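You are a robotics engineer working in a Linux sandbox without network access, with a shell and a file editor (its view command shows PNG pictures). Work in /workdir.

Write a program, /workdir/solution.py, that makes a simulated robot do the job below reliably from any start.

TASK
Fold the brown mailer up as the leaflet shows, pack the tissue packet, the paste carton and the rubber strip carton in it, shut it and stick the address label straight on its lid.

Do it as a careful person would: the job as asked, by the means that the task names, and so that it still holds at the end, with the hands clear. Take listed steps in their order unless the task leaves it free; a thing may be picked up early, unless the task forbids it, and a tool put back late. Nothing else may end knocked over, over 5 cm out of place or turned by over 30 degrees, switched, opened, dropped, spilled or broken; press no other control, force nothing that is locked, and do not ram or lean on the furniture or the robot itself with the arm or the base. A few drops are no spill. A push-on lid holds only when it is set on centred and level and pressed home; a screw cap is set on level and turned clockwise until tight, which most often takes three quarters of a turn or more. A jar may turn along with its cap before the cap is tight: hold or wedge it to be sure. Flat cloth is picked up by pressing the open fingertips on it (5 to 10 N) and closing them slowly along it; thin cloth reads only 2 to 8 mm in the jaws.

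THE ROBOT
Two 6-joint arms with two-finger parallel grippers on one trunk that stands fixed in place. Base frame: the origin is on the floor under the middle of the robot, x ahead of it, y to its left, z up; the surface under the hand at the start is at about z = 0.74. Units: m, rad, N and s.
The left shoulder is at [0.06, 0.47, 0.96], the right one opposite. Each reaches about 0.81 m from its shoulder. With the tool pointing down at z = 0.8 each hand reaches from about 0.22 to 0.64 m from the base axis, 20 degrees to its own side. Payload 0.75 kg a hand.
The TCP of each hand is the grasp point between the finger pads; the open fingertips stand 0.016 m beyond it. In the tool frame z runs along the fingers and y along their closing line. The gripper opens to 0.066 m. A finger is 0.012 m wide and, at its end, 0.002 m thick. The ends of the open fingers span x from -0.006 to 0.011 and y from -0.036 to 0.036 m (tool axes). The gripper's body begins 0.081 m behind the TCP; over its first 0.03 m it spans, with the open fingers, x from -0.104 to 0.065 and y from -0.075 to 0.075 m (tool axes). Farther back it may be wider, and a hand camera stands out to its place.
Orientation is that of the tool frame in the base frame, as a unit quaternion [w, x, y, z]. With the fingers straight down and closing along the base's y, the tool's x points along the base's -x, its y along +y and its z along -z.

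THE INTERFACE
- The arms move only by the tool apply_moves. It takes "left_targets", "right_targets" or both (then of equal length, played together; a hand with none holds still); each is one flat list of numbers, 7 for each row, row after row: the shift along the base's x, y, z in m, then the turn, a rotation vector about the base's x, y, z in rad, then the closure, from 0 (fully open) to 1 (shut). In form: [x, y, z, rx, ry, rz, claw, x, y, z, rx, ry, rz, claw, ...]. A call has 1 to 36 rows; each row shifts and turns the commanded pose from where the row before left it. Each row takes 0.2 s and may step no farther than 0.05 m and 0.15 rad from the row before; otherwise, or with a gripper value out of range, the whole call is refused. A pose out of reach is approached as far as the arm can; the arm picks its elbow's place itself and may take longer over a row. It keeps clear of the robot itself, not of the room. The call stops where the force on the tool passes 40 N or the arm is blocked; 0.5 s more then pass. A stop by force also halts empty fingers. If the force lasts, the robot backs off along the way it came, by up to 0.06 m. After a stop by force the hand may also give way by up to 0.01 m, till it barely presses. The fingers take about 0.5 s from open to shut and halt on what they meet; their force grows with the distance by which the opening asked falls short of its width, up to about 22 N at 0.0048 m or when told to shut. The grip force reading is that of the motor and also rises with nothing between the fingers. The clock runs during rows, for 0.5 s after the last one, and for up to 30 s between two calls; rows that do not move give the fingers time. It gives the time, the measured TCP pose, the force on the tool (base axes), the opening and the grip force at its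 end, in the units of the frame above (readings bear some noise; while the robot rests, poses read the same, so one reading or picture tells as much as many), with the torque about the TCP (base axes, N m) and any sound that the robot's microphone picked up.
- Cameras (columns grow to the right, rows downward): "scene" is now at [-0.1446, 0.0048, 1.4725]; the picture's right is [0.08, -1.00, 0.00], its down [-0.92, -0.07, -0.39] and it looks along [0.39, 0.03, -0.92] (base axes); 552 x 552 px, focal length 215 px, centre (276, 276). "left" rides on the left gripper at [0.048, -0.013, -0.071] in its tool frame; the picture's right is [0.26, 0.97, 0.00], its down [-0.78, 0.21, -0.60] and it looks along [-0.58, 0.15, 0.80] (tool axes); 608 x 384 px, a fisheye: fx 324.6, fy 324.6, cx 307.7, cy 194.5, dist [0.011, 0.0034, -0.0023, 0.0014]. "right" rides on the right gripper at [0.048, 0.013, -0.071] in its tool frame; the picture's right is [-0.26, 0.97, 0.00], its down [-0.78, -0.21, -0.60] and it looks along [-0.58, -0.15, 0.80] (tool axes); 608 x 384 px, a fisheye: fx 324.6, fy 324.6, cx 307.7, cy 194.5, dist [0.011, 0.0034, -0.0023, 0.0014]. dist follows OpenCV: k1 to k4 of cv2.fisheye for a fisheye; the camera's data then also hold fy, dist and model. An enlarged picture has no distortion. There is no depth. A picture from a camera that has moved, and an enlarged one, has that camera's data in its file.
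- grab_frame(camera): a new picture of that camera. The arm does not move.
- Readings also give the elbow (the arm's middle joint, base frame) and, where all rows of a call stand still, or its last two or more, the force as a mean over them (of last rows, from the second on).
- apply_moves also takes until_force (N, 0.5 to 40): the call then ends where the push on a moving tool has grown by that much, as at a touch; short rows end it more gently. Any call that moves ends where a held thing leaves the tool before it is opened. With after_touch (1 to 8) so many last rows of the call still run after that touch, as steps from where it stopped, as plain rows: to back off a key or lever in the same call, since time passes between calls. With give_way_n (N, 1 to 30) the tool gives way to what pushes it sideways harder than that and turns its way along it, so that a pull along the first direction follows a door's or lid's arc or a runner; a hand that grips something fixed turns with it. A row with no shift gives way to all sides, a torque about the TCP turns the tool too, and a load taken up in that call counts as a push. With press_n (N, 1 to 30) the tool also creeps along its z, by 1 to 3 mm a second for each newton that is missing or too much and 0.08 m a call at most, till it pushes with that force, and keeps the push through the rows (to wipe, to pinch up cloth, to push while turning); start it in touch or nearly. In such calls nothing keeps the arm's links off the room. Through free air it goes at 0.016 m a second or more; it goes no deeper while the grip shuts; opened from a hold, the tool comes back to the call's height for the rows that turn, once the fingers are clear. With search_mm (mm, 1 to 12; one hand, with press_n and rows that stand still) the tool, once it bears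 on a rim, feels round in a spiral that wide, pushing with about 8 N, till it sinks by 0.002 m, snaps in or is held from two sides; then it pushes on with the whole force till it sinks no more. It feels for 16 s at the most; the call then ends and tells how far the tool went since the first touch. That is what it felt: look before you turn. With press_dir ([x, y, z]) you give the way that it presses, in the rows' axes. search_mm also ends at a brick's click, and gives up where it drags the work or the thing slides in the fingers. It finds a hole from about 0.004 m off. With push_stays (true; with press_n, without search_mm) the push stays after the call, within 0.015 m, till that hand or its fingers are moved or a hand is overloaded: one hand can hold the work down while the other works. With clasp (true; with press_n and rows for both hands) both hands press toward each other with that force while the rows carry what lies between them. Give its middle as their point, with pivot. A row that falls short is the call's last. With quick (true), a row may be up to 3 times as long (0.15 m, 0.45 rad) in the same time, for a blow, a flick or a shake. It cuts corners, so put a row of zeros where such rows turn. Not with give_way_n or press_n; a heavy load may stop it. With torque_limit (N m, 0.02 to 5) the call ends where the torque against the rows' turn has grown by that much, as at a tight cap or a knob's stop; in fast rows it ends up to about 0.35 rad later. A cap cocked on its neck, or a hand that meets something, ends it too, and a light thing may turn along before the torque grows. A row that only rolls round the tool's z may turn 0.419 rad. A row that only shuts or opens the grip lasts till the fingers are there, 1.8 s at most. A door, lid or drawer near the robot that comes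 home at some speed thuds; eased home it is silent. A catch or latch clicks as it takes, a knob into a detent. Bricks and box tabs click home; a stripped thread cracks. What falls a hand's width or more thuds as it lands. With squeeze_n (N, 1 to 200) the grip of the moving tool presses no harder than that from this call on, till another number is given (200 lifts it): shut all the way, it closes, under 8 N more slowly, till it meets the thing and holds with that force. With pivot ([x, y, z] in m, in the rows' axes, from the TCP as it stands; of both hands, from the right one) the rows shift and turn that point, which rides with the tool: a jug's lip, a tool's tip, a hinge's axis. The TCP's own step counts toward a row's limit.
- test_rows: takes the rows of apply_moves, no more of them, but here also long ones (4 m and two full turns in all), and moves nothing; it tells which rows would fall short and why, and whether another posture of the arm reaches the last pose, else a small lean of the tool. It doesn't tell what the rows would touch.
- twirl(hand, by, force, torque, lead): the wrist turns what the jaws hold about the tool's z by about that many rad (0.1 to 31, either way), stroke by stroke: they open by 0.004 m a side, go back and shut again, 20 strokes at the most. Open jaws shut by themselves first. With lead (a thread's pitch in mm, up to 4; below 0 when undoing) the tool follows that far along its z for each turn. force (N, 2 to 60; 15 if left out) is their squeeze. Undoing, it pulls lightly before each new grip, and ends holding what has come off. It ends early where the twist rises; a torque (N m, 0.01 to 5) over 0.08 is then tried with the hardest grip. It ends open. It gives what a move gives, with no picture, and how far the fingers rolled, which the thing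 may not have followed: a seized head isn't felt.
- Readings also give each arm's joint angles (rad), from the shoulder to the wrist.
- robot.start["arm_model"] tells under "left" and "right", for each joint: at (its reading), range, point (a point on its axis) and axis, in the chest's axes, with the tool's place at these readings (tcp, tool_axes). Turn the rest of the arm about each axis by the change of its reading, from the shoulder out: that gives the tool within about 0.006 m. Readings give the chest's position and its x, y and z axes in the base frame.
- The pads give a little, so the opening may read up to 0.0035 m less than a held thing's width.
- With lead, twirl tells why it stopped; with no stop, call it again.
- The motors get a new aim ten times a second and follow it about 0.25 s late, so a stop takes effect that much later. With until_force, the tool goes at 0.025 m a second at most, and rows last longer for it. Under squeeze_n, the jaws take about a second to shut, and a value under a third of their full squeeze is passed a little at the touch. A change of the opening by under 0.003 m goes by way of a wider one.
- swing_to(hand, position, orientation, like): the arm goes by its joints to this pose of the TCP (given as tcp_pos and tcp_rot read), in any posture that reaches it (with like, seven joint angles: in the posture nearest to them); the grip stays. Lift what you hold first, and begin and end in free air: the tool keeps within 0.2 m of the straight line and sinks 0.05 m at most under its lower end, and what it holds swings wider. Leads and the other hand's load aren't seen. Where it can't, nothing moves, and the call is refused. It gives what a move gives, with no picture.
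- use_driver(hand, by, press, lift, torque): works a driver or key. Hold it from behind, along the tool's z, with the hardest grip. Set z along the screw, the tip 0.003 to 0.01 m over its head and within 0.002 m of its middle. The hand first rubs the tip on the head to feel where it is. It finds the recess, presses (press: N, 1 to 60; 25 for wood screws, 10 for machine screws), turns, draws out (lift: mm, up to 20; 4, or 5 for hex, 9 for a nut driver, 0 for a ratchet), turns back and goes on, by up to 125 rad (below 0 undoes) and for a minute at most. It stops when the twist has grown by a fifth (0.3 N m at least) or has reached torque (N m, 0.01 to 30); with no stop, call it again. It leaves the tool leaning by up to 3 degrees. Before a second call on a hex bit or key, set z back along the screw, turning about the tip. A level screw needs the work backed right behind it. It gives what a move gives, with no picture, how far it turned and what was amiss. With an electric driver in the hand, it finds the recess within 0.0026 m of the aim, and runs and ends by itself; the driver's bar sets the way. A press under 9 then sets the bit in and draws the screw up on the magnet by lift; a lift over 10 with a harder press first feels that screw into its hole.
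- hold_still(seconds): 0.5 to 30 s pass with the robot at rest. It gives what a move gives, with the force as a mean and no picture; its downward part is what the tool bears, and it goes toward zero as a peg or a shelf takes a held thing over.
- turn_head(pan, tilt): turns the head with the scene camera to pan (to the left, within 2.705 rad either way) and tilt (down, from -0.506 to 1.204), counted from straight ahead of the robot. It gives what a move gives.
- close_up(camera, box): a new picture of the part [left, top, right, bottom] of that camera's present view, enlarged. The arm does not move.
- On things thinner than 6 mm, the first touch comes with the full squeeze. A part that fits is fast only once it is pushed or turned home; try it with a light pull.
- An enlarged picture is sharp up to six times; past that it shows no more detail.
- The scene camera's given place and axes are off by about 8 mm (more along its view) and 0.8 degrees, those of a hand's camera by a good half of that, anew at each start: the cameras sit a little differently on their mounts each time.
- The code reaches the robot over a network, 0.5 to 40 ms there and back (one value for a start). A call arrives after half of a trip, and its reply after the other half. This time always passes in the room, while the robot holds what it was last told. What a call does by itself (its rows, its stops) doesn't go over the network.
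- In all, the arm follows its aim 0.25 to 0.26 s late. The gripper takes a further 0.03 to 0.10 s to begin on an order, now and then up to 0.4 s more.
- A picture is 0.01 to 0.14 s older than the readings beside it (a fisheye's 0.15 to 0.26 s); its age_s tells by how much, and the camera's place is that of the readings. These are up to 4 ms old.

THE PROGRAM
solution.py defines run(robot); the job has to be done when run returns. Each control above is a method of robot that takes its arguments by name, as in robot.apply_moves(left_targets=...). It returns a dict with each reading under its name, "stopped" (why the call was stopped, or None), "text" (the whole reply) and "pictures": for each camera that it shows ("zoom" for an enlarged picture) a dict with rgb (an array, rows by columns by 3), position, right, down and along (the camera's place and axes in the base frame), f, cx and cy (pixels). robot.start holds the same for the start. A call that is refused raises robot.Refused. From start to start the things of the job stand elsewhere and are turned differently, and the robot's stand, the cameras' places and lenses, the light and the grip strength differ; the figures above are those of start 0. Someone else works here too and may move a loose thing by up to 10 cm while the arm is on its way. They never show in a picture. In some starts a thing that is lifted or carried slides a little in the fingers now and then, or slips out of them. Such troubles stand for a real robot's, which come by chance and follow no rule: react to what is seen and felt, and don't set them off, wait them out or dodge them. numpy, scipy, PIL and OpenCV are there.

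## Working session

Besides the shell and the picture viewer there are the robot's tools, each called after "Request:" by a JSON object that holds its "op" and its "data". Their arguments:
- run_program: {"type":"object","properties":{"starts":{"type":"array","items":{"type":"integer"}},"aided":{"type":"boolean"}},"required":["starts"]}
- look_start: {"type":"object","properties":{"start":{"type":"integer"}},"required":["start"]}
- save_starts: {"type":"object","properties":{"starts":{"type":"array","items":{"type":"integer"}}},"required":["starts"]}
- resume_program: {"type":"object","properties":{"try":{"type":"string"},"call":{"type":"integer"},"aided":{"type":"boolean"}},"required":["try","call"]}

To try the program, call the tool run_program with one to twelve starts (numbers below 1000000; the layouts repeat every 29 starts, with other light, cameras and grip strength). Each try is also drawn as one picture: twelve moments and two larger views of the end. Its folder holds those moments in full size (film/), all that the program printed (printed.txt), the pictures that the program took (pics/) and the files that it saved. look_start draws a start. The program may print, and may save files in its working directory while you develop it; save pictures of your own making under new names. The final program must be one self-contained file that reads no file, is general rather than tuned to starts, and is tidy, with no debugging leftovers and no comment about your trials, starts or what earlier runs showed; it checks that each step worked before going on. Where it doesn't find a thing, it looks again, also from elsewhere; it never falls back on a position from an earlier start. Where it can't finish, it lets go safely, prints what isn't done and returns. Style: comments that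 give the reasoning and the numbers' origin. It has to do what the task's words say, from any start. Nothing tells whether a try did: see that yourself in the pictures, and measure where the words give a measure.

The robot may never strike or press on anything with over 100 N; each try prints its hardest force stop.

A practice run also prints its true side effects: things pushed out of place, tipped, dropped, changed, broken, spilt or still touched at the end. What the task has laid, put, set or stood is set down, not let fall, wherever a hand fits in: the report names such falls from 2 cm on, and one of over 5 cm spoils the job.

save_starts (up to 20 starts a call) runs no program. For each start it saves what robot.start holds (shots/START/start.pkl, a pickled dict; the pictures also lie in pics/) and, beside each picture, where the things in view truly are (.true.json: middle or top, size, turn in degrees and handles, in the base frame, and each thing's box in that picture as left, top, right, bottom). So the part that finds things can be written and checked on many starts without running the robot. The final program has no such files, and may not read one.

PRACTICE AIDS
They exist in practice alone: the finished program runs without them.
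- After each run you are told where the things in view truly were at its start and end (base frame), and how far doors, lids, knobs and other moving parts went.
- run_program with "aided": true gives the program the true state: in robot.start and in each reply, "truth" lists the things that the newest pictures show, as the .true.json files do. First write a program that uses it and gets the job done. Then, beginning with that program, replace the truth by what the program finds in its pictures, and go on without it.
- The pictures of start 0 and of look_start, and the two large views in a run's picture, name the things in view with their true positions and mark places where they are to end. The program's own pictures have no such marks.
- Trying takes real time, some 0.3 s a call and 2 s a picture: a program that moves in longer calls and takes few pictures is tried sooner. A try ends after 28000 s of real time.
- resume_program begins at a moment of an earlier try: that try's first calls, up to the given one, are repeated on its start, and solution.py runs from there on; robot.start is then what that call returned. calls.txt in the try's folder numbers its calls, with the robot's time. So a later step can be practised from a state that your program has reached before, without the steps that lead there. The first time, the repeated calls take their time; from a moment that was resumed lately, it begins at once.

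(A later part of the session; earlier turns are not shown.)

```bash
cd /workdir && cat src/c_mailer.py src/d_space.py src/e_calib.py
```

```text
# ---------------------------------------------------------------- the mailer's panels

def mailer_panels():
    """name: (parent, a point on its crease, the crease's axis, outline), all on the flat blank in mm."""
    across = lambda x0, x1, y: [(x0, -y), (x1, -y), (x1, y), (x0, y)]
    panels = {
        "floor": (None, None, None, across(-47.5, 47.5, 93)),
        "front": ("floor", (-47.5, 0), (0, 1), across(-104.6, -47.5, 90)),
        "back": ("floor", (47.5, 0), (0, -1), across(47.5, 105.6, 90)),
        "lid": ("back", (105.6, 0), (0, -1), across(105.6, 197, 82)),
        "tuck": ("lid", (197, 0), (0, -1), [(197, -77.4), (228, -77.4), (243, -70), (250, -55), (250, 55), (243, 70),
                                            (228, 77.4), (197, 77.4)])}
    ear = [(50.5, 90), (102.9, 90), (102, 108), (87.3, 133.1), (54.2, 133.1)]
    wing = [(108, 82), (190.3, 82), (173.2, 130.7), (147.2, 130.7), (131, 119.3), (122, 110.9), (115.5, 103), (110, 92)]
    for name, s in (("left", 1), ("right", -1)):
        for part, parent, y, outline in (
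                ("front ear", "front", 90, [(-x, y) for x, y in ear]), ("back ear", "back", 90, ear), ("wing", "lid", 82, wing),
                ("outer", "floor", 93, [(-48.8, 93), (48.8, 93), (48.8, 151), (-48.8, 151)]),
                ("top", name + " outer", 151, [(-47, 151), (47, 151), (47, 158), (-47, 158)]),
                ("inner", name + " top", 158, [(-44.8, 158), (44.8, 158), (41.8, 213.7), (-41.8, 213.7)])):
            panels[f"{name} {part}"] = parent, (0, y * s), (s, 0), [(x, y * s) for x, y in outline]
    return panels


PANELS = mailer_panels()


def folded(panel, angles):
    """Rotation and shift (mm) that carry a panel from the flat blank to where these angles (degrees) put it."""
    parent, on_crease, axis, _ = PANELS[panel]
    if parent is None:
        return np.eye(3), np.zeros(3)
    R, t = folded(parent, angles)
    p, bend = np.r_[on_crease, CARD / 2], turn(np.r_[axis, 0] * rad(angles.get(panel, 0)))
    return R @ bend, t + R @ (p - bend @ p)


def on_panel(panel, angles, points):
    R, t = folded(panel, angles)
    return np.asarray(points, float) @ R.T + t


# ---------------------------------------------------------------- the other things (mm)

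GOODS = {"tissue packet": (120, 30, 16), "paste carton": (84, 26, 18), "rubber strip carton": (52, 40, 16)}
LABEL = (45, 76)
LABEL_Z = 75  # on its feeder


def footprint(name, frame):
    """Points along the outline of one of the goods."""
    along = np.linspace(-0.5, 0.5, 9)
    return frame(np.array([p for a in along for b in (-0.5, 0.5) for p in ([a, b, 0], [b, a, 0])]) * GOODS[name])


def apart(name, frame, points):
    """How far (mm) points lie outside a thing's outline."""
    return (abs(frame.local(points)) - np.array(GOODS[name]) / 2)[:, :2].max(1)


# ---------------------------------------------------------------- free moves

def hand_balls(side, gap):
    """Balls (x, y, z, radius in tool axes) that cover fingers, rail, wrist and both cameras."""
    balls = [(x, s * (gap / MM / 2 + y), z, r) for s in (1, -1) for x, y, z, r in (
        (3.5, 1, 12, 5), (2.5, 4, 2, 8), (1, 8, -14, 13), (0, 13, -34, 19), (0, 16, -58, 23))]
    balls += [(-2, y, -86, 20) for y in range(-60, 61, 20)] + [(0, 0, z, 34) for z in (-145, -175, -205)]
    balls += [(-14, 0, -112, 32), (-52, 0, -122, 22), (-88, 0, -117, 33), (52, -13 * side, -82, 14), (32, -13 * side, -86, 10)]
    return np.array(balls) * MM


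def arm_balls(side, q, balls):
    tcp, R, _, at = forward(side, q)
    forearm = np.linspace(at[3], at[2], 7)[1:]
    return np.r_[tcp + balls[:, :3] @ R.T, forearm], np.r_[balls[:, 3], [0.036] * 6]


class Room:
    """What a hand must keep clear of, as convex slabs: axes, origin, outline and half thickness."""

    def __init__(self, slabs, balls):
        self.balls = balls
        self.axes, self.origin, self.half = (np.array([s[k] for s in slabs]) for k in (0, 1, 3))
        sides = []
        for _, _, outline, _ in slabs:
            a = np.array(outline, float)
            edge = np.roll(a, -1, 0) - a
            normal = edge[:, ::-1] * [1, -1] / np.linalg.norm(edge, axis=1)[:, None]
            normal *= np.sign(np.sum((a - a.mean(0)) * normal, axis=1))[:, None]
            sides.append(np.resize(np.c_[normal, -np.sum(a * normal, axis=1)], (8, 3)))
        self.sides = np.array(sides)

    def clearance(self, centres, radii):
        local = (centres - self.origin[:, None]) @ self.axes / MM
        beside = (local[..., :2] @ self.sides[..., :2].transpose(0, 2, 1) + self.sides[:, None, :, 2]).max(-1)
        apart = np.hypot(np.maximum(beside, 0), np.maximum(abs(local[..., 2]) - self.half[:, None], 0)) * MM
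        other = np.linalg.norm(centres - self.balls[0][:, None], axis=-1) - self.balls[1][:, None]
        return (np.minimum(apart.min(0), other.min(0)) - radii).min()


class Mover(Rig):
    """Moves through free air that go round the mailer, the feeder, the leaflet and the other arm."""

    def __init__(self, robot):
        super().__init__(robot)
        self.blank = None      # where the blank lay at first
        self.box = None        # where the mailer's floor is now
        self.leaflet = None    # frame at the leaflet's foot
        self.angles = {}       # how far each crease is folded, in degrees
        self.goods = {}        # frames of the goods that lie outside the mailer
        self.label = None      # frame under the label while it is on its feeder
        self.carried = None

    def other(self, arm):
        return self.left if arm is self.right else self.right

    def room(self, arm):
        B, slabs = self.box, []
        for name, (_, _, _, outline) in PANELS.items():
            R, t = folded(name, self.angles)
            slabs.append((B.axes @ R, B(R @ [0, 0, CARD / 2] + t), outline, CARD / 2))
        # Blocks (frame, x, y, top): the bench, the feeder behind its label, the goods.
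        feeder = self.label or Frame(*self.blank(70, -320, 0)[:2])
        blocks = [(self.blank, (-900, 900), (-900, 900), 0), (feeder, (-22, 115), (-52, 52), 80)]
        blocks += [(at, *(np.outer(GOODS[name][:2], [-0.5, 0.5])), 20) for name, at in self.goods.items() if name != self.carried]
        for frame, (x0, x1), (y0, y1), top in blocks:
            slabs.append((frame.axes, frame(0, 0, top - 200), [(x0, y0), (x1, y0), (x1, y1), (x0, y1)], 200))
        # The leaflet leans back from its foot by a quarter of its height.
        foot = self.leaflet or Frame(*self.blank(275, 0, 0)[:2])
        slabs.append((foot.axes @ Ry(rad(-76)), foot(50, 0, 0), [(-20, -330), (300, -330), (300, 330), (-20, 330)], 48))
        slabs.append((np.eye(3), np.array([0, 0, PLATFORM_Z - 0.11]), [(-300, -900), (172, -900), (172, 900), (-300, 900)], 100))
        other = self.other(arm)
        return Room(slabs, arm_balls(other.side, other.q + other.offset, hand_balls(other.side, other.gap)))

    def leeway(self, arm, tip, axes, gap):
        """How far the arm stays from everything in this pose."""
        q = arm.joints(tip, axes)
        return -1 if q is None else self.room(arm).clearance(*arm_balls(arm.side, q + arm.offset, hand_balls(arm.side, gap)))

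    def pick(self, arm, choices, poses):
        """The first of the choices whose poses(choice) suit the arm and leave the hand's body clear, or else the best."""
        room, body, best = self.room(arm), hand_balls(arm.side, 0)[10:], (-np.inf, None)
        for choice in choices:
            rating = 0.35
            for tip, axes, *_ in poses(choice):
                rating = min(rating, arm.ease(tip, axes))
                if rating > 0:
                    # The balls stand some 4 mm proud of the hand.
                    rating = min(rating, 0.3 + 25 * room.clearance(*arm_balls(arm.side, arm.joints(tip, axes) + arm.offset, body)))
            if rating >= 0.35:
                return choice
            if rating > best[0]:
                best = rating, choice
        return best[1]

    def route(self, arm, start, end, balls):
        """Corners (joint angles) of a clear way: straight if it can be, else by one or two places drawn at random."""
        room = self.room(arm)
        clearance = lambda q: room.clearance(*arm_balls(arm.side, q + arm.offset, balls))
        length = lambda a, b: np.linalg.norm((a - b) * [0.55, 0.5, 0.4, 0.15, 0.22, 0.12])
        ends = [(q, clearance(q) - 0.002) for q in (start, end)]

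        def clear(a, b):
            n = int(length(a, b) / 0.008) + 2
            for k in np.argsort(np.arange(n) * 0.618 % 1)[::-1]:
                q = a + (b - a) * k / (n - 1)
                # 15 mm covers the corners that the arm cuts; less will do close to a tight start or end.
                if clearance(q) < min(0.015, *(c + 0.2 * length(q, e) for e, c in ends)):
                    return False
            return True

        if clear(start, end):
            return [start, end]
        random, trees = np.random.default_rng(0), ([[start]], [[end]])
        for k in range(600):
            near, far = trees[k % 2], trees[1 - k % 2]
            branch = near[random.integers(len(near)) if k > 60 else 0]
            tcp, R = forward(arm.side, branch[-1])[:2]
            step = random.normal(size=3) * 0.05 + (EZ * random.random() - R[:, 2] * random.random()) * 0.1
            q = inverse(arm.side, tcp + step, R, branch[-1])
            if q is None:
                continue
            q[3:] += (far[0][0] - q)[3:] * random.random() ** 3
            if np.any(q < JOINT_LOW) or np.any(q > JOINT_HIGH) or q[4] < 0.35 or not clear(branch[-1], q):
                continue
            near.append(branch + [q])
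            for other in sorted(far, key=lambda b: length(b[-1], q) + 0.05 * len(b))[:3]:
                if clear(q, other[-1]):
                    way = near[-1] + other[::-1]
                    return way[::-1] if k % 2 else way
        raise Failed(f"no clear way for the {arm.name} hand")

    def travel(self, arm, tip, axes, gap=None, carries=()):
        """A path to this pose that touches nothing on the way; `carries` are more balls in tool axes."""
        gap = arm.gap if gap is None else gap
        end = arm.joints(tip, axes)
        if end is None:
            raise Failed(f"the {arm.name} hand can't reach {np.round(tip, 3)}")
        way = self.route(arm, arm.goal_q, end, np.array([*hand_balls(arm.side, max(gap, arm.gap)), *carries]))
        path = Path(arm)
        for a, b in zip(way, way[1:]):
            poses = [forward(arm.side, q + arm.offset)[:2] for q in np.linspace(a, b, 41)]
            cost = np.cumsum([0] + [max(np.linalg.norm(p[0] - o[0]) / 0.032, np.linalg.norm(rotvec(p[1] @ o[1].T)) / 0.125,
                                        abs(b - a).max() / 40 / 0.2) for o, p in zip(poses, poses[1:])])
            for k in np.interp(np.linspace(0, cost[-1], int(cost[-1]) + 2)[1:], cost, np.linspace(0, 1, 41)):
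                tcp, R = forward(arm.side, a + (b - a) * k + arm.offset)[:2]
                path.to(tcp + R @ TIP, R, gap, push=0, steps=1)
            path.wait(1)
        return path

    def park(self, *arms):
        """Hands up and out to their own sides, where they hide nothing from the head."""
        for arm in arms or self.arms:
            tip = np.array([0.27, 0.43 * arm.side, 0.97])
            if np.linalg.norm(arm.goal - tip) > 0.01:
                self.play(self.travel(arm, tip, Rx(rad(-15 * arm.side)) @ DOWN), free=True)


# ---------------------------------------------------------------- calibration

def nominal_mount(side):
    """The hand camera's given place and axes in the tool frame."""
    axes = [[0.2562 * side, 0.9666, 0], [-0.776, 0.2054 * side, -0.5964], [-0.5765, 0.1531 * side, 0.8027]]
    return np.array([48.2, -12.75 * side, -71.4]) * MM, Rotation.from_matrix(np.array(axes).T).as_matrix()


def camera_pose(arm, q):
    tcp, R = forward(arm.side, q)[:2]
    return tcp + R @ arm.mount[0], R @ arm.mount[1]


class Cell(Mover):
    """The robot with its cameras and joints calibrated against the blank."""

    def __init__(self, robot):
        super().__init__(robot)
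        self.head = None       # the scene camera's calibrated place and axes
        self.head_view = None

    def hand_view(self, arm, box=None):
        view = self.picture(arm.name)
        view.place, view.axes = camera_pose(arm, arm.q + arm.offset)
        return view

    def scene_view(self, points):
        """An enlarged picture from the head that takes in these points."""
        at = self.head_view.project(np.asarray(points))
        half = np.clip(np.ptp(at, axis=0).max() / 2 + 2, 46, 275)     # 46: sixfold, the sharpest
        middle = np.clip((at.min(0) + at.max(0)) / 2, half, self.head_view.size - half)
        view = self.picture("scene", [*(middle - half), *(middle + half)])
        if self.head is not None:
            view.place, view.axes = self.head
        return view

    def aside(self, *arms):
        """Hands up and out to their own sides, where they hide nothing from the head."""
        paths = []
        for arm in arms or self.arms:
            path = Path(arm)
            path.by(EZ * max(0.0, 0.9 - arm.goal[2]))
            paths.append(path.to([0.27, 0.43 * arm.side, 0.97], Rx(rad(-15 * arm.side)) @ DOWN, speed=0.16))
        self.play(*paths, free=True)

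    def find_blank(self):
        """The blank's place as the uncalibrated head camera has it."""
        self.take(self.robot.turn_head(pan=0.0, tilt=0.95))
        self.head_view = self.picture("scene")
        frame = Frame(0.33, 0)
        for reach_x, reach_y, step, margin in ((0.2, 0.25, 0.008, 8), (0.012, 0.012, 0.002, 3)):
            view = self.scene_view([frame(-110 - reach_x / MM, 220 + reach_y / MM, 0),
                                    frame(255 + reach_x / MM, -220 - reach_y / MM, 0),
                                    frame(-110 - reach_x / MM, -220 - reach_y / MM, 0)])
            shifts = np.array([[x, y, 0, 0, 0, 0] for x in np.arange(-reach_x, reach_x, step)
                               for y in np.arange(-reach_y, reach_y, step)])
            best = shifts[outline_match(view, frame, margin, shifts).argmax()]
            frame = Frame(*(frame.origin - best[:3])[:2])
        place, axes = view.place, view.axes
        agree, _ = fit_camera(view, *outline_edges(frame), card_on_mat, (16, 10, 6, 3, 2),
                              [0.03, 0.03, 0.008, 0.015, 0.015, 0.2])
        if agree < 90:
            raise Failed("the flat mailer wasn't found")
        # Carry the fitted blank back into the frame of the camera's given pose.
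        back = axes @ view.axes.T
        origin = place + back @ (frame.origin - view.place)
        self.blank = self.box = Frame(origin[0], origin[1], np.arctan2(back[1, 0], back[0, 0]))

    def calibrate_mount(self, arm):
        """Find the hand camera's place on the hand from the outline of its open fingers."""
        view = self.picture(arm.name)
        view.place, view.axes = nominal_mount(arm.side)
        agree, _ = fit_camera(view, *finger_edges(arm.width), dark_on_light, (45, 35, 25, 15, 8, 4, 3),
                              [0.015] * 3 + [0.012] * 3)
        if agree >= 55:
            arm.mount = view.place, view.axes
        return agree >= 55

    def sight_blank(self, arm, first):
        """Joint readings, the hand camera's pose as the blank's outline gives it, and its certainty."""
        view = self.hand_view(arm)
        if first:
            # The wrist's roll may be read 6 degrees off: search before fitting.
            tcp, R = forward(arm.side, arm.q + arm.offset)[:2]
            nudges = np.array([[*(tcp + turn(R[:, 2] * a) @ (view.place - tcp) - view.place + [x, y, 0]), *(R[:, 2] * a)]
                               for a in np.arange(-0.16, 0.17, 0.04) for x in np.arange(-0.035, 0.036, 0.007)
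                               for y in np.arange(-0.035, 0.036, 0.007)])
            view.shift(nudges[outline_match(view, self.blank, 6, nudges).argmax()])
        agree, information = fit_camera(view, *outline_edges(self.blank), card_on_mat, (24, 16, 10, 6, 3, 3),
                                        [0.03] * 3 + [0.1] * 3)
        return (arm.q.copy(), view.place, view.axes, information) if agree >= 70 else None

    def solve_offsets(self, sights):
        """Joint offsets of both arms and the blank's true place that best explain the sights."""
        blank, terms = self.blank, []
        for k, arm in enumerate(self.arms):
            for q, place, axes, information in sights[arm.name]:
                # The picture's own doubt (0.4 px), and some 1.5 to 3 mrad of play in each joint.
                _, _, ax, at = forward(arm.side, q)
                J = np.r_[np.cross(ax, place - at).T, ax.T] * [0.001, 0.001, 0.001, 0.003, 0.003, 0.003]
                doubt = 0.16 * np.linalg.inv(information + np.eye(6)) + J @ J.T
                terms.append((k, arm, q, place, axes, np.linalg.cholesky(np.linalg.inv(doubt)).T))

        def misfit(x):
            out = []
            for k, arm, q, place, axes, weight in terms:
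                p, R = camera_pose(arm, q + x[6 * k:6 * k + 6])
                seen = blank.origin + [x[12], x[13], 0] + Rz(x[14]) @ (place - blank.origin)
                out.append(weight @ np.r_[seen - p, rotvec(Rz(x[14]) @ axes @ R.T)])
            return np.concatenate(out)

        x, r, _ = robust_fit(misfit, [0.01, 0.02, 0.02, 0.04, 0.04, 0.08] * 2 + [0.015, 0.015, 0.02], 3)
        return x, r

    def calibrate(self):
        """Look at the blank from working postures, and learn the arms' and cameras' errors from it."""
        self.aside()
        self.find_blank()
        sights = {arm.name: [] for arm in self.arms}
        # Tip (x, y, z in mm, y to the hand's own side), lean outward, lean forward, roll (degrees).
        postures = [(10, 130, 130, 25, 0, 0), (30, 115, 80, 30, 10, 30), (20, 110, 70, 45, 0, -30),
                    (10, 120, 60, 30, -20, 70), (40, 110, 60, 35, 15, -75), (110, 110, 70, 35, -20, 0),
                    (-10, 125, 60, 15, 10, 10), (80, 120, 80, 50, -10, 45)]
        for x, y, z, out, ahead, roll in postures:
            paths = []
            for arm in self.arms:
                tip = self.blank(x, y * arm.side, z)
                poses = [(tip + [further, 0, higher], leaning(arm.side, out + more, -ahead, roll))
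                         for higher in (0, 0.04) for further in (0, 0.03, 0.06) for more in (0, 10, -10, 20)]
                poses = [pose for pose in poses if self.leeway(arm, *pose, OPENING) > 0.012]
                tip, axes = arm.choose(poses, lambda pose: [pose]) if poses else (tip, None)
                if poses and arm.ease(tip, axes) > 0.2:
                    paths.append(self.travel(arm, tip, axes, OPENING))
            self.play(*paths, free=True)
            for arm in self.arms:
                if arm.mount is None and not self.calibrate_mount(arm):
                    continue
                sight = self.sight_blank(arm, first=not sights[arm.name])
                if sight:
                    sights[arm.name].append(sight)
            if any(sights.values()):
                found, misfit = self.solve_offsets(sights)
                for k, arm in enumerate(self.arms):
                    arm.offset = found[6 * k:6 * k + 6]
                    arm.let_be()
        if min(len(s) for s in sights.values()) < 4:
            raise Failed("the hand cameras couldn't be calibrated on the mailer")
        self.sights, self.misfit = sights, misfit
        self.blank = self.box = Frame(*(self.blank.origin[:2] + found[12:14]), self.blank.yaw + found[14])
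        self.park()
        self.calibrate_head()

    def calibrate_head(self):
        view = self.scene_view(self.blank([[-110, 220, 0], [-110, -220, 0], [255, 0, 0]]))
        shifts = np.array([[x, y, 0, 0, 0, 0] for x in np.arange(-0.04, 0.04, 0.003) for y in np.arange(-0.04, 0.04, 0.003)])
        view.shift(shifts[outline_match(view, self.blank, 4, shifts).argmax()])
        agree, _ = fit_camera(view, *outline_edges(self.blank), card_on_mat, (16, 10, 6, 3, 2), [0.04] * 3 + [0.06] * 3)
        if agree < 90:
            raise Failed("the head camera couldn't be calibrated on the mailer")
        self.head = self.head_view.place, self.head_view.axes = view.place, view.axes
```

```bash
cd /workdir && cat src/f_fold.py src/g_sides.py
```

```text
# ---------------------------------------------------------------- folding

WORK_X = 0.39  # nearer than this, the robot's own platform leaves no room for the hands before the mailer
HOLD = 11      # N on the card; with the joints' friction, 18 N would read as 40 N and stop the robot


class Folder(Cell):

    def hold(self, arm, *choices, gap=0):
        """Press the fingertips on the card, at the first (x, y, axes) that suits the arm."""
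        B = self.box
        x, y, axes = self.pick(arm, choices, lambda c: [(B(c[0], c[1], 5), B.axes @ c[2])])
        axes, low = B.axes @ axes, CARD + corner_drop(axes)
        self.go(self.travel(arm, B(x, y, low + 10) - axes[:, 2] * 0.035, axes, gap).to(B(x, y, low + 5)))
        self.play(Path(arm).to(B(x, y, low - 0.5), speed=0.02).to(push=-EZ * HOLD))

    def let_go(self, arm, back=0.04):
        self.play(Path(arm).to(push=0).by(-arm.goal_axes[:, 2] * back, speed=0.06), free=True)

    def catch_edge(self, arm, edge, out, axes, gap, force):
        """Set one fingertip on the mat beyond a flat panel's edge and press its pad against that edge.

        It must meet the edge while it still bears on the mat, or it rides over the thin card.
        """
        B = self.box
        inward, outer = -B.axes @ out, finger(axes, gap, B.axes @ out)
        start = B(edge + out * 6 + EZ * corner_drop(axes)) - outer
        self.go(self.travel(arm, start + EZ * 0.03, axes, gap).to(start + EZ * 0.006))
        self.play(Path(arm).to(start - EZ * MM, speed=0.015).to(push=-EZ * 3))
        start[2] = arm.pose()[0][2]
        self.play(Path(arm).to(start + inward * 0.008, push=inward * 3 - EZ * 3.5, speed=0.012))
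        for _ in range(4):
            was = (arm.pose()[0] - start) @ inward
            self.play(Path(arm).to(start + inward * was, push=inward * force - EZ * 3.5, steps=3))
            if (arm.pose()[0] - start) @ inward < was + 0.7 * MM:
                break
        return arm.pose()[0] + outer, outer

    def crease_flat_panel(self, arm, panel, edge, out, axes, top, follow, force=5.5, gap=0.034):
        """Bend a flat panel up by its edge to `top` degrees, so that a finger fits under it afterward.

        Only friction (0.65) lifts the edge, and only while the pad is within 30 degrees of square
        to it, so the hand turns by `follow` of the panel's angle. False if the edge slipped off.
        """
        B, edge, out = self.box, np.r_[edge, 0], unit([*out, 0])
        met, outer = self.catch_edge(arm, edge, out, B.axes @ axes, gap, force)
        self.play(Path(arm).to(met - outer, push=B.axes @ out * -force - EZ * 0.5, steps=4))
        given, held = 0, True
        for angles in np.array_split(np.linspace(0, top, int(top / 2.5) + 1), [1, 4, 8, 13]):
            path = Path(arm)
            for angle in angles:
                R, t = folded(panel, {panel: angle})
                spin, inward = B.axes @ turn(rotvec(R) * follow) @ B.axes.T, -B.axes @ R @ out
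                path.to(met + B.axes @ (R @ edge + t - edge) * MM - spin @ outer + inward * given, spin @ B.axes @ axes,
                        push=B.axes @ R @ EZ * min(angle / 15, 1) * force * 0.3 + inward * force, steps=1)
            self.play(path)
            # What the card and the arms give is taken up, to keep the push; a jump means a slip.
            gave = -arm.error() @ inward
            given += gave
            held = gave < force * 0.6 * MM
            if not held:
                break
        self.angles[panel] = max(0, angle - 20)
        self.play(Path(arm).wait(8 * held).by(-inward * 0.012, push=0, speed=0.04))
        return held

    def wedge_under(self, arm, start, end, axes, gap, force=2):
        """Slide the lower fingertip along the mat, under a raised flap and on under the panel that bears it."""
        B, axes = self.box, self.box.axes @ axes
        lower, way = finger(axes, gap, -EZ), unit(B(*end, 0) - B(*start, 0))
        self.go(self.travel(arm, B(*start, 35) - lower - way * 0.01, axes, gap).to(B(*start, 7) - lower))
        self.play(Path(arm).to(B(*start, 0) - lower, speed=0.015).to(push=-EZ * 3))
        z = B.local(arm.pose()[0] + lower)[2]
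        self.play(Path(arm).to(B(*end, z) - lower, push=way * force * 2 - EZ * 2, speed=0.02))

    def roles(self):
        """Side, working hand and holding hand: the arm nearer to the mailer does the folding."""
        return (1, self.left, self.right) if self.blank.origin[1] > 0.01 else (-1, self.right, self.left)

    def sweep(self, arm, pose, start, end, step=2.5, loaded=True):
        """Move along pose(angle), which gives tip, axes, gap and push."""
        path = Path(arm)
        for angle in np.linspace(start, end, int(abs(end - start) / step) + 2):
            tip, axes, gap, push = pose(angle)
            path.to(tip, axes, gap, push * loaded, steps=1)
        self.play(path)

    def dwell(self, seconds):
        """A crease goes on setting for some seconds."""
        self.take(self.robot.hold_still(seconds=seconds))

    def crease_wing(self):
        s, hand, holder = self.roles()
        B = self.box
        self.hold(holder, *[(140, -s * y, side_on(-s, ahead, pitch)) for y, ahead, pitch in ((45, 58, 52), (55, 70, 60), (55, 20, 42))])
        out, toward = hand.choose([(10, 30), (12, 36), (10, 20), (15, 40)],
                                  lambda c: [(B(158, 106 * s, z), leaning(s, c[0] - turned, c[1])) for z, turned in ((4, 0), (25, 20))])
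        self.crease_flat_panel(hand, hand.name + " wing", (158, 130.7 * s), (0, s), leaning(s, out, toward), 36, 0.55)
        self.let_go(holder, 0.02)

    def hold_floor(self):
        s, _, holder = self.roles()
        self.hold(holder, *[(x, -s * y, side_on(-s, ahead, pitch)) for pitch in (38, 46) for x, y, ahead in ((-10, 58, 0), (18, 68, -2))])

    def raise_back(self):
        """Get a finger under the lid by way of its wing, and turn lid and back wall over like a page."""
        s, hand, holder = self.roles()
        self.hold_floor()
        slant = lambda ahead, out, roll: Rz(rad(ahead * s)) @ leaning(s, out) @ Rz(rad(180 + max(roll, 14) * s))
        ahead = hand.choose([0, 8, 16], lambda a: [(self.box(150, y * s, 20), slant(a, 47, 0)) for y in (48, 120)])

        def fork(angle, gap=0.06, y=68):
            # The hand rolls with the lid, which keeps the lower finger's pad flat on it.
            B, (R, t) = self.box, folded("back", {"back": angle})
            axes = B.axes @ slant(np.interp(angle, [40, 80], [ahead, 0]), np.interp(angle, [20, 80], [47, 68]), angle)
            x = np.interp(angle, [20, 80], [140, 170])
            return B(R @ [x, y * s, 0] + t) - finger(axes, gap, -R @ EZ), axes, gap, B.axes @ R @ EZ * min(2.5, angle / 8)

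        def pinch(angle):
            # Past upright the hand also presses the crease on the mat, so that it needs no holding hand.
            B, (R, t) = self.box, folded("back", {"back": angle})
            axes = B.axes @ Ry(rad(90 - angle)) @ slant(0, 68, 90)
            return B(R @ [170, 68 * s, CARD / 2] + t), axes, 0, B.axes @ R @ [-np.interp(angle, [100, 135], [7, 3]), 0, 2]

        self.wedge_under(hand, (150, 137 * s), (140, 68 * s), slant(ahead, 47, 0), 0.06)
        self.sweep(hand, fork, 5, 86)
        if self.box.origin[0] < WORK_X - 0.008:
            self.dwell(3)
            self.sweep(hand, fork, 86, 44, 6, loaded=False)
            self.angles["back"] = 44
            self.play(Path(hand).to(*fork(44, 0.003, 85)[:3], speed=0.06).to(gap=0).wait(2))
            self.let_go(holder)
            shift = EX * (WORK_X - self.box.origin[0])
            self.play(Path(hand).by(shift + EZ * 0.002, speed=0.05))
            self.box = Frame(*(self.box.origin + shift)[:2], self.box.yaw)
            self.play(Path(hand).to(*fork(42)[:3], speed=0.06))
            self.look(holder)
            self.hold_floor()
            self.sweep(hand, fork, 42, 86)
        self.play(Path(hand).to(*fork(86, 0.003), speed=0.06).to(*pinch(86)[:3]).wait(2).to(push=pinch(86)[3]))
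        self.angles["back"] = 86
        self.let_go(holder, 0.03)
        self.park(holder)
        self.sweep(hand, pinch, 86, 146)
        self.dwell(10)
        self.sweep(hand, pinch, 146, 110, 4)
        self.sweep(hand, pinch, 110, 90, 4, loaded=False)
        self.angles["back"] = 90
        self.play(Path(hand).to(gap=0.05).wait(2).by([0, 0.055 * s, 0.06]), free=True)

    def under_front(self, angle, y, out):
        """The working hand's pose and push with one finger under the front wall, leaning `out` degrees aside."""
        B, s, gap = self.box, self.roles()[0], np.interp(angle, [90, 140], [OPENING, 0.025])
        axes = B.axes @ Ry(rad(-np.interp(angle, [60, 146], [24, 33]))) @ leaning(s, out, 0, -90)
        R, t = folded("front", {"front": angle})
        # At first the pad bears the wall's edge 10 mm from its tip; later the tip bears on the wall.
        tip = B(R @ [-93.6, y * s, -2] + t) if angle > 60 else B(R @ [-104.6, y * s, 0] + t + [5, 0, -9])
        way = B.axes @ (R @ EZ + EX * np.interp(angle, [20, 70], [0.8, 0]))
        return tip - finger(axes, gap, -EX), axes, gap, way * np.clip((angle - self.angles["front"]) / 5, 0, 3.5 + angle / 100)

    def rock_back(self, arm):
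        """Tip the mailer back with a finger on its lid: the crease gives 10 degrees, then the floor rises by as many."""
        B, s, back = self.box, arm.side, self.angles["back"]
        lid = lambda turned: B(on_panel("lid", {**self.angles, "back": back - turned}, [165, 60 * s, CARD + 3]))
        axes = arm.choose([B.axes @ side_on(s, a, p) for a, p in ((45, 35), (35, 35), (60, 45))], lambda R: [(lid(-12), R), (lid(20), R)])
        self.go(self.travel(arm, lid(-12), axes, 0), within=0.002)
        self.play(Path(arm).to(lid(5), speed=0.04).to(lid(20), speed=0.03))
        self.angles["back"] = back - 10
        return Path(arm).to(lid(0), speed=0.03)

    def raise_front(self):
        """Rock the blank back, slip a fingertip under the front edge, and bend the wall well past upright."""
        B, (s, hand, holder) = self.box, self.roles()
        self.angles["front"] = 0
        y, out = hand.choose([(0, 3), (0, 14), (10, 20), (25, 20)], lambda c: [self.under_front(f, *c)[:2] for f in (0, 90, 151)])
        pose = lambda angle: self.under_front(angle, y, out)
        axes = pose(0)[1]
        outer, low = finger(axes, OPENING, -EX), corner_drop(axes)
        self.go(self.travel(hand, B(-110, y * s, low + 25) - outer, axes, OPENING).to(B(-110, y * s, low + 1.5) - outer))
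        release = self.rock_back(holder)
        self.play(Path(hand).to(B(-97.5, y * s, low + 1.5) - outer, speed=0.03))
        self.play(release, free=True)
        self.hold(holder, *[(10, -s * 74, side_on(-s, -3, pitch)) for pitch in (35, 42)])
        self.sweep(hand, pose, 12, 151)
        self.dwell(10)
        self.sweep(hand, pose, 151, 80, 6, loaded=False)
        self.angles["front"] = 90
        self.play(Path(hand).by(-axes[:, 2] * 0.04), free=True)
        self.let_go(holder)


# ---------------------------------------------------------------- ears and side walls

PACK_PLACE = 0.37, 0.015  # midway between the shoulders, where both hands reach all of the mailer


class Builder(Folder):

    def arm_on(self, s):
        return self.left if s > 0 else self.right

    def hold_inside(self, arm, y=10):
        """Hold the floor down from above, clear of the lid and of the standing walls."""
        s = arm.side
        self.hold(arm, *[(12, y * s, leaning(s, out, 17, 180 + roll)) for out in (15, 25, 32) for roll in (0, 12)])

    def fold_ear(self, s, wall, top=153):
        """Push an ear round its crease with the shut fingertips, low down, where the soft wall gives least."""
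        B, hand, ear, k = self.box, self.arm_on(s), f"{self.arm_on(s).name} {wall} ear", 1 if wall == "back" else -1

        def pose(angle, first, last, roll):
            R, t = folded(ear, {wall: self.angles[wall], ear: angle})
            pitch = np.interp(angle, [60, 140], [first, last])
            axes = B.axes @ side_on(s, np.interp(angle, [90, 160], [0, min(0, 8 * k)]), pitch) @ Rz(rad(roll * s))
            behind = 2 + 3 * abs(np.sin(rad(angle)))
            return B(R @ [k * 69, 121 * s, -behind] + t), axes, 0, B.axes @ R @ EZ * np.clip((angle - rest) / 8, 0, 2)

        rest = self.angles.get(ear, 0)
        how = self.pick(hand, [(first, last, roll) for roll in (0, -10, -20) for first in (42, 50) for last in (32, 27, 38)],
                        lambda c: [pose(angle, *c) for angle in (rest - 20, 60, 100, top)])
        push = lambda angle: pose(angle, *how)
        tip, axes = push(rest - 20)[:2]
        self.go(self.travel(hand, tip - axes[:, 2] * 0.025, axes, 0).to(tip), within=0.002)
        self.sweep(hand, push, rest - 20, top, 5)
        self.dwell(5)
        self.sweep(hand, push, top, 72, 10, loaded=False)
        self.angles[ear] = 86
        self.play(Path(hand).by(-axes[:, 2] * 0.015), free=True)

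    def open_ears(self, s):
        return [wall for wall in ("front", "back") if self.angles.get(f"{self.arm_on(s).name} {wall} ear", 0) < 74]

    def fold_ears(self, s):
        holder = self.arm_on(-s)
        self.hold_inside(holder)
        for wall in self.open_ears(s):
            self.fold_ear(s, wall)
        self.let_go(holder, 0.07)
        self.park(holder)

    def grip_front(self, arm, y=48):
        """Pinch the front wall from above, which stands it upright, and press its crease on the mat."""
        B, s = self.box, arm.side
        tip = B(-48, y * s, 44)
        axes = self.pick(arm, [B.axes @ leaning(s, out, 0, 90) for out in (34, 28, 40, 22)], lambda R: [(tip, R)])
        back = B.axes @ EX * MM * min(0, self.angles["front"] - 88) * 0.4
        self.go(self.travel(arm, tip + back - axes[:, 2] * 0.03, axes, 0.045).to(tip + back), within=0.002)
        self.play(Path(arm).to(gap=0.003, speed=0.06, steps=5).to(gap=0).wait(2).to(tip, push=-EZ * 7, steps=4))
        self.angles["front"] = 90
        # The wall is now where the fingers are.
        arm.goal = arm.pose()[0]
        self.box = Frame(*B(B.local(arm.goal)[0] + 47.5, 0, 0)[:2], B.yaw)

    def stand_back(self, arm):
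        """Push the lid from behind: a back wall that leans out holds its ears too high for the side wall."""
        B, s, rest = self.box, arm.side, self.angles["back"]
        behind = lambda angle, up=0: B(on_panel("back", {"back": angle}, [232, 45 * s, -5]) + EZ * up)
        axes = self.pick(arm, [B.axes @ leaning(s, out, toward) for toward in (0, 10, 20) for out in (25, 38, 15, 50)],
                         lambda R: [(behind(rest - 12, 40), R), (behind(104), R)])
        self.go(self.travel(arm, behind(rest - 12, 40), axes, 0).to(behind(rest - 12)), within=0.004)
        self.play(Path(arm).to(behind(88), speed=0.08).to(behind(104), speed=0.04).wait(10).to(behind(80), speed=0.08).by(EZ * 0.04))
        self.angles["back"] = 84

    def on_flap(self, s, turned):
        """Where a fingertip bears on the side flap when that has turned so far in all, and its push."""
        outer, top, inner = (f"{self.arm_on(s).name} {part}" for part in ("outer", "top", "inner"))
        # The creases give one after the other: the one with the longest lever first.
        first, second = min(turned, 90), np.interp(turned, [90, 105, 192], [0, 8, 90])
        R, t = folded(inner, {outer: first, top: second, inner: turned - first - second})
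        return (R @ [np.interp(turned, [40, 200], [-24, 5]), np.interp(turned, [200, 238, 268], [194, 206, 202]) * s, 0] + t,
                R @ EZ * np.interp(turned, [90, 100, 225, 245], [1, 2.3, 2.3, 0]) + EZ * np.interp(turned, [240, 255], [0, 2]))

    def carry(self, holder, to, height):
        """Lift the mailer by its front wall and take it over frame `to`; gives the hand's place for setting it down."""
        held, axes = to(self.box.local(holder.goal)), to.axes @ self.box.axes.T @ holder.goal_axes
        self.play(Path(holder).to(push=0).by(EZ * height, speed=0.05).to(held + EZ * height, axes, speed=0.05), free=True)
        self.settle(holder, within=0.002)
        self.box = to
        return held

    def carry_to_pack(self, holder):
        """Leaves the front wall leaning out as far as its ears allow, which gives the tuck 5 mm more room."""
        self.play(Path(holder).to(self.carry(holder, Frame(*PACK_PLACE), 0.012), speed=0.04).to(push=-EZ * 5)
                  .by(-EX * 0.004, axes=Ry(rad(-5)) @ holder.goal_axes, steps=4))

    def leave_front(self, holder):
        self.play(Path(holder).to(push=0).to(gap=0.03).wait(2).by(-holder.goal_axes[:, 2] * 0.035), free=True)

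    def raise_side(self, s, holder, to):
        """The holder lifts the mailer, so that a finger gets under the side flap's end, and sets it down at `to`."""
        held, B, hand = self.carry(holder, to, 0.033), to, self.arm_on(s)

        def lift(turned):
            axes = B.axes @ leaning(s, np.interp(turned, [15, 60], [20, 11]), np.interp(turned, [15, 90], [2, 15]))
            at, push = self.on_flap(s, turned)
            return B(at) - finger(axes, OPENING, EY * s), axes, OPENING, B.axes @ push

        beside = lambda turned, out, up: lift(turned)[0] + B.axes @ [0, out * s * MM, up * MM]
        self.go(self.travel(hand, beside(9, 31, 45), lift(9)[1], OPENING).to(beside(9, 30, 12), speed=0.06)
                .to(beside(9, 25, -2), speed=0.04), within=0.002)
        self.play(Path(hand).to(lift(9)[0], steps=8), Path(holder).wait(5).to(held, steps=6).to(push=-EZ * 7))
        self.sweep(hand, lift, 9, 96, 4)
        self.dwell(2)
        self.sweep(hand, lift, 96, 36, 8, loaded=False)
        self.play(Path(hand).to(beside(36, 14, 10)).to(beside(36, 14, 50)), free=True)
        self.angles[hand.name + " outer"] = 48

    def over_flap(self, s, turned):
        """The hand's pose with one finger turning the side flap, while the other backs the outer wall."""
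        # The hand leans toward the robot as it sinks, which keeps its camera off the lid.
        B, out = self.box, np.interp(turned, [175, 240, 268], [21, 1, 9])
        axes = B.axes @ leaning(s, out, np.interp(turned, [170, 250], [12, 30]))
        at, push = self.on_flap(s, turned)
        gap = max(0, np.interp(turned, [160, 180], [100, 95.5]) - at[1] * s) / np.cos(rad(out)) * MM * (turned > 100)
        return B(at) - finger(axes, gap, -EY * s), axes, gap, B.axes @ push

    def roll_side(self, s):
        """Roll the flap over the ears and pinch it home."""
        B, hand = self.box, self.arm_on(s)
        roll, start = lambda turned: self.over_flap(s, turned), self.angles[hand.name + " outer"] - 20
        tip, axes = roll(start)[:2]
        self.go(self.travel(hand, tip + B.axes @ [0, 0.022 * s, 0.04], axes, 0).by(B.axes @ [0, -0.012 * s, -0.035]).to(tip), within=0.003)
        self.sweep(hand, roll, start, 268, 4)
        self.seat_tab(s)

    def seat_tab(self, s):
        """The tab rides up on the floor. Tilting the shut jaws shears it down into its slot; a press from above sends it home."""
        B, hand = self.box, self.arm_on(s)
        self.clicks = 0
        self.play(Path(hand).to(gap=0).wait(3))
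        for _ in range(4):
            # 9.6 mm is the finished wall's thickness; while it is thicker, the tab is stuck short of its slot.
            if hand.width < 0.0115:
                self.play(Path(hand).to(hand.pose()[0], push=-EZ * 10).to(axes=B.axes @ leaning(s, -5, 30), steps=6).wait(2))
            if self.clicks:
                break
            self.play(Path(hand).to(hand.pose()[0], B.axes @ leaning(s, 0, 30), hand.width + 0.004, push=0, steps=3)
                      .to(B(5, 89.5 * s, 13), gap=hand.width).to(B(5, 89.5 * s, 17), B.axes @ leaning(s, 11, 30), 0, EZ * 2, steps=6).wait(2))
        self.angles.update({f"{hand.name} {part}": 90 for part in ("outer", "top", "inner")})
        self.play(Path(hand).to(push=0).to(B(5, 89.5 * s, 22), B.axes @ leaning(s, 0, 30), 0.03).wait(2).to(B(-12, 89.5 * s, 72)), free=True)
        self.go(Path(hand).to(B(0, 87 * s, 70), B.axes @ leaning(s, 8, 22), 0))
        self.play(Path(hand).to(B(0, 87 * s, 62), speed=0.02).to(push=-EZ * 12).wait(2))
        self.let_go(hand, 0.02)

    def fold_side(self, s):
        hand, holder = self.arm_on(s), self.arm_on(-s)
        self.grip_front(holder)
        # With the left flap out of the way, the mailer can be set farther from the feeder.
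        y = self.box.origin[1] if s > 0 else max(self.blank.origin[1], PACK_PLACE[1])
        if self.angles.get(hand.name + " outer", 0) < 30:
            self.raise_side(s, holder, Frame(WORK_X + 0.005, y))
        self.look(hand)
        if self.angles[hand.name + " outer"] < 30:
            raise Blocked("the flap didn't rise")
        if self.angles["back"] < 82:
            self.stand_back(hand)
        self.roll_side(s)
        self.park(hand)
        if s < 0:
            self.carry_to_pack(holder)
        self.leave_front(holder)
        self.park(holder)
```

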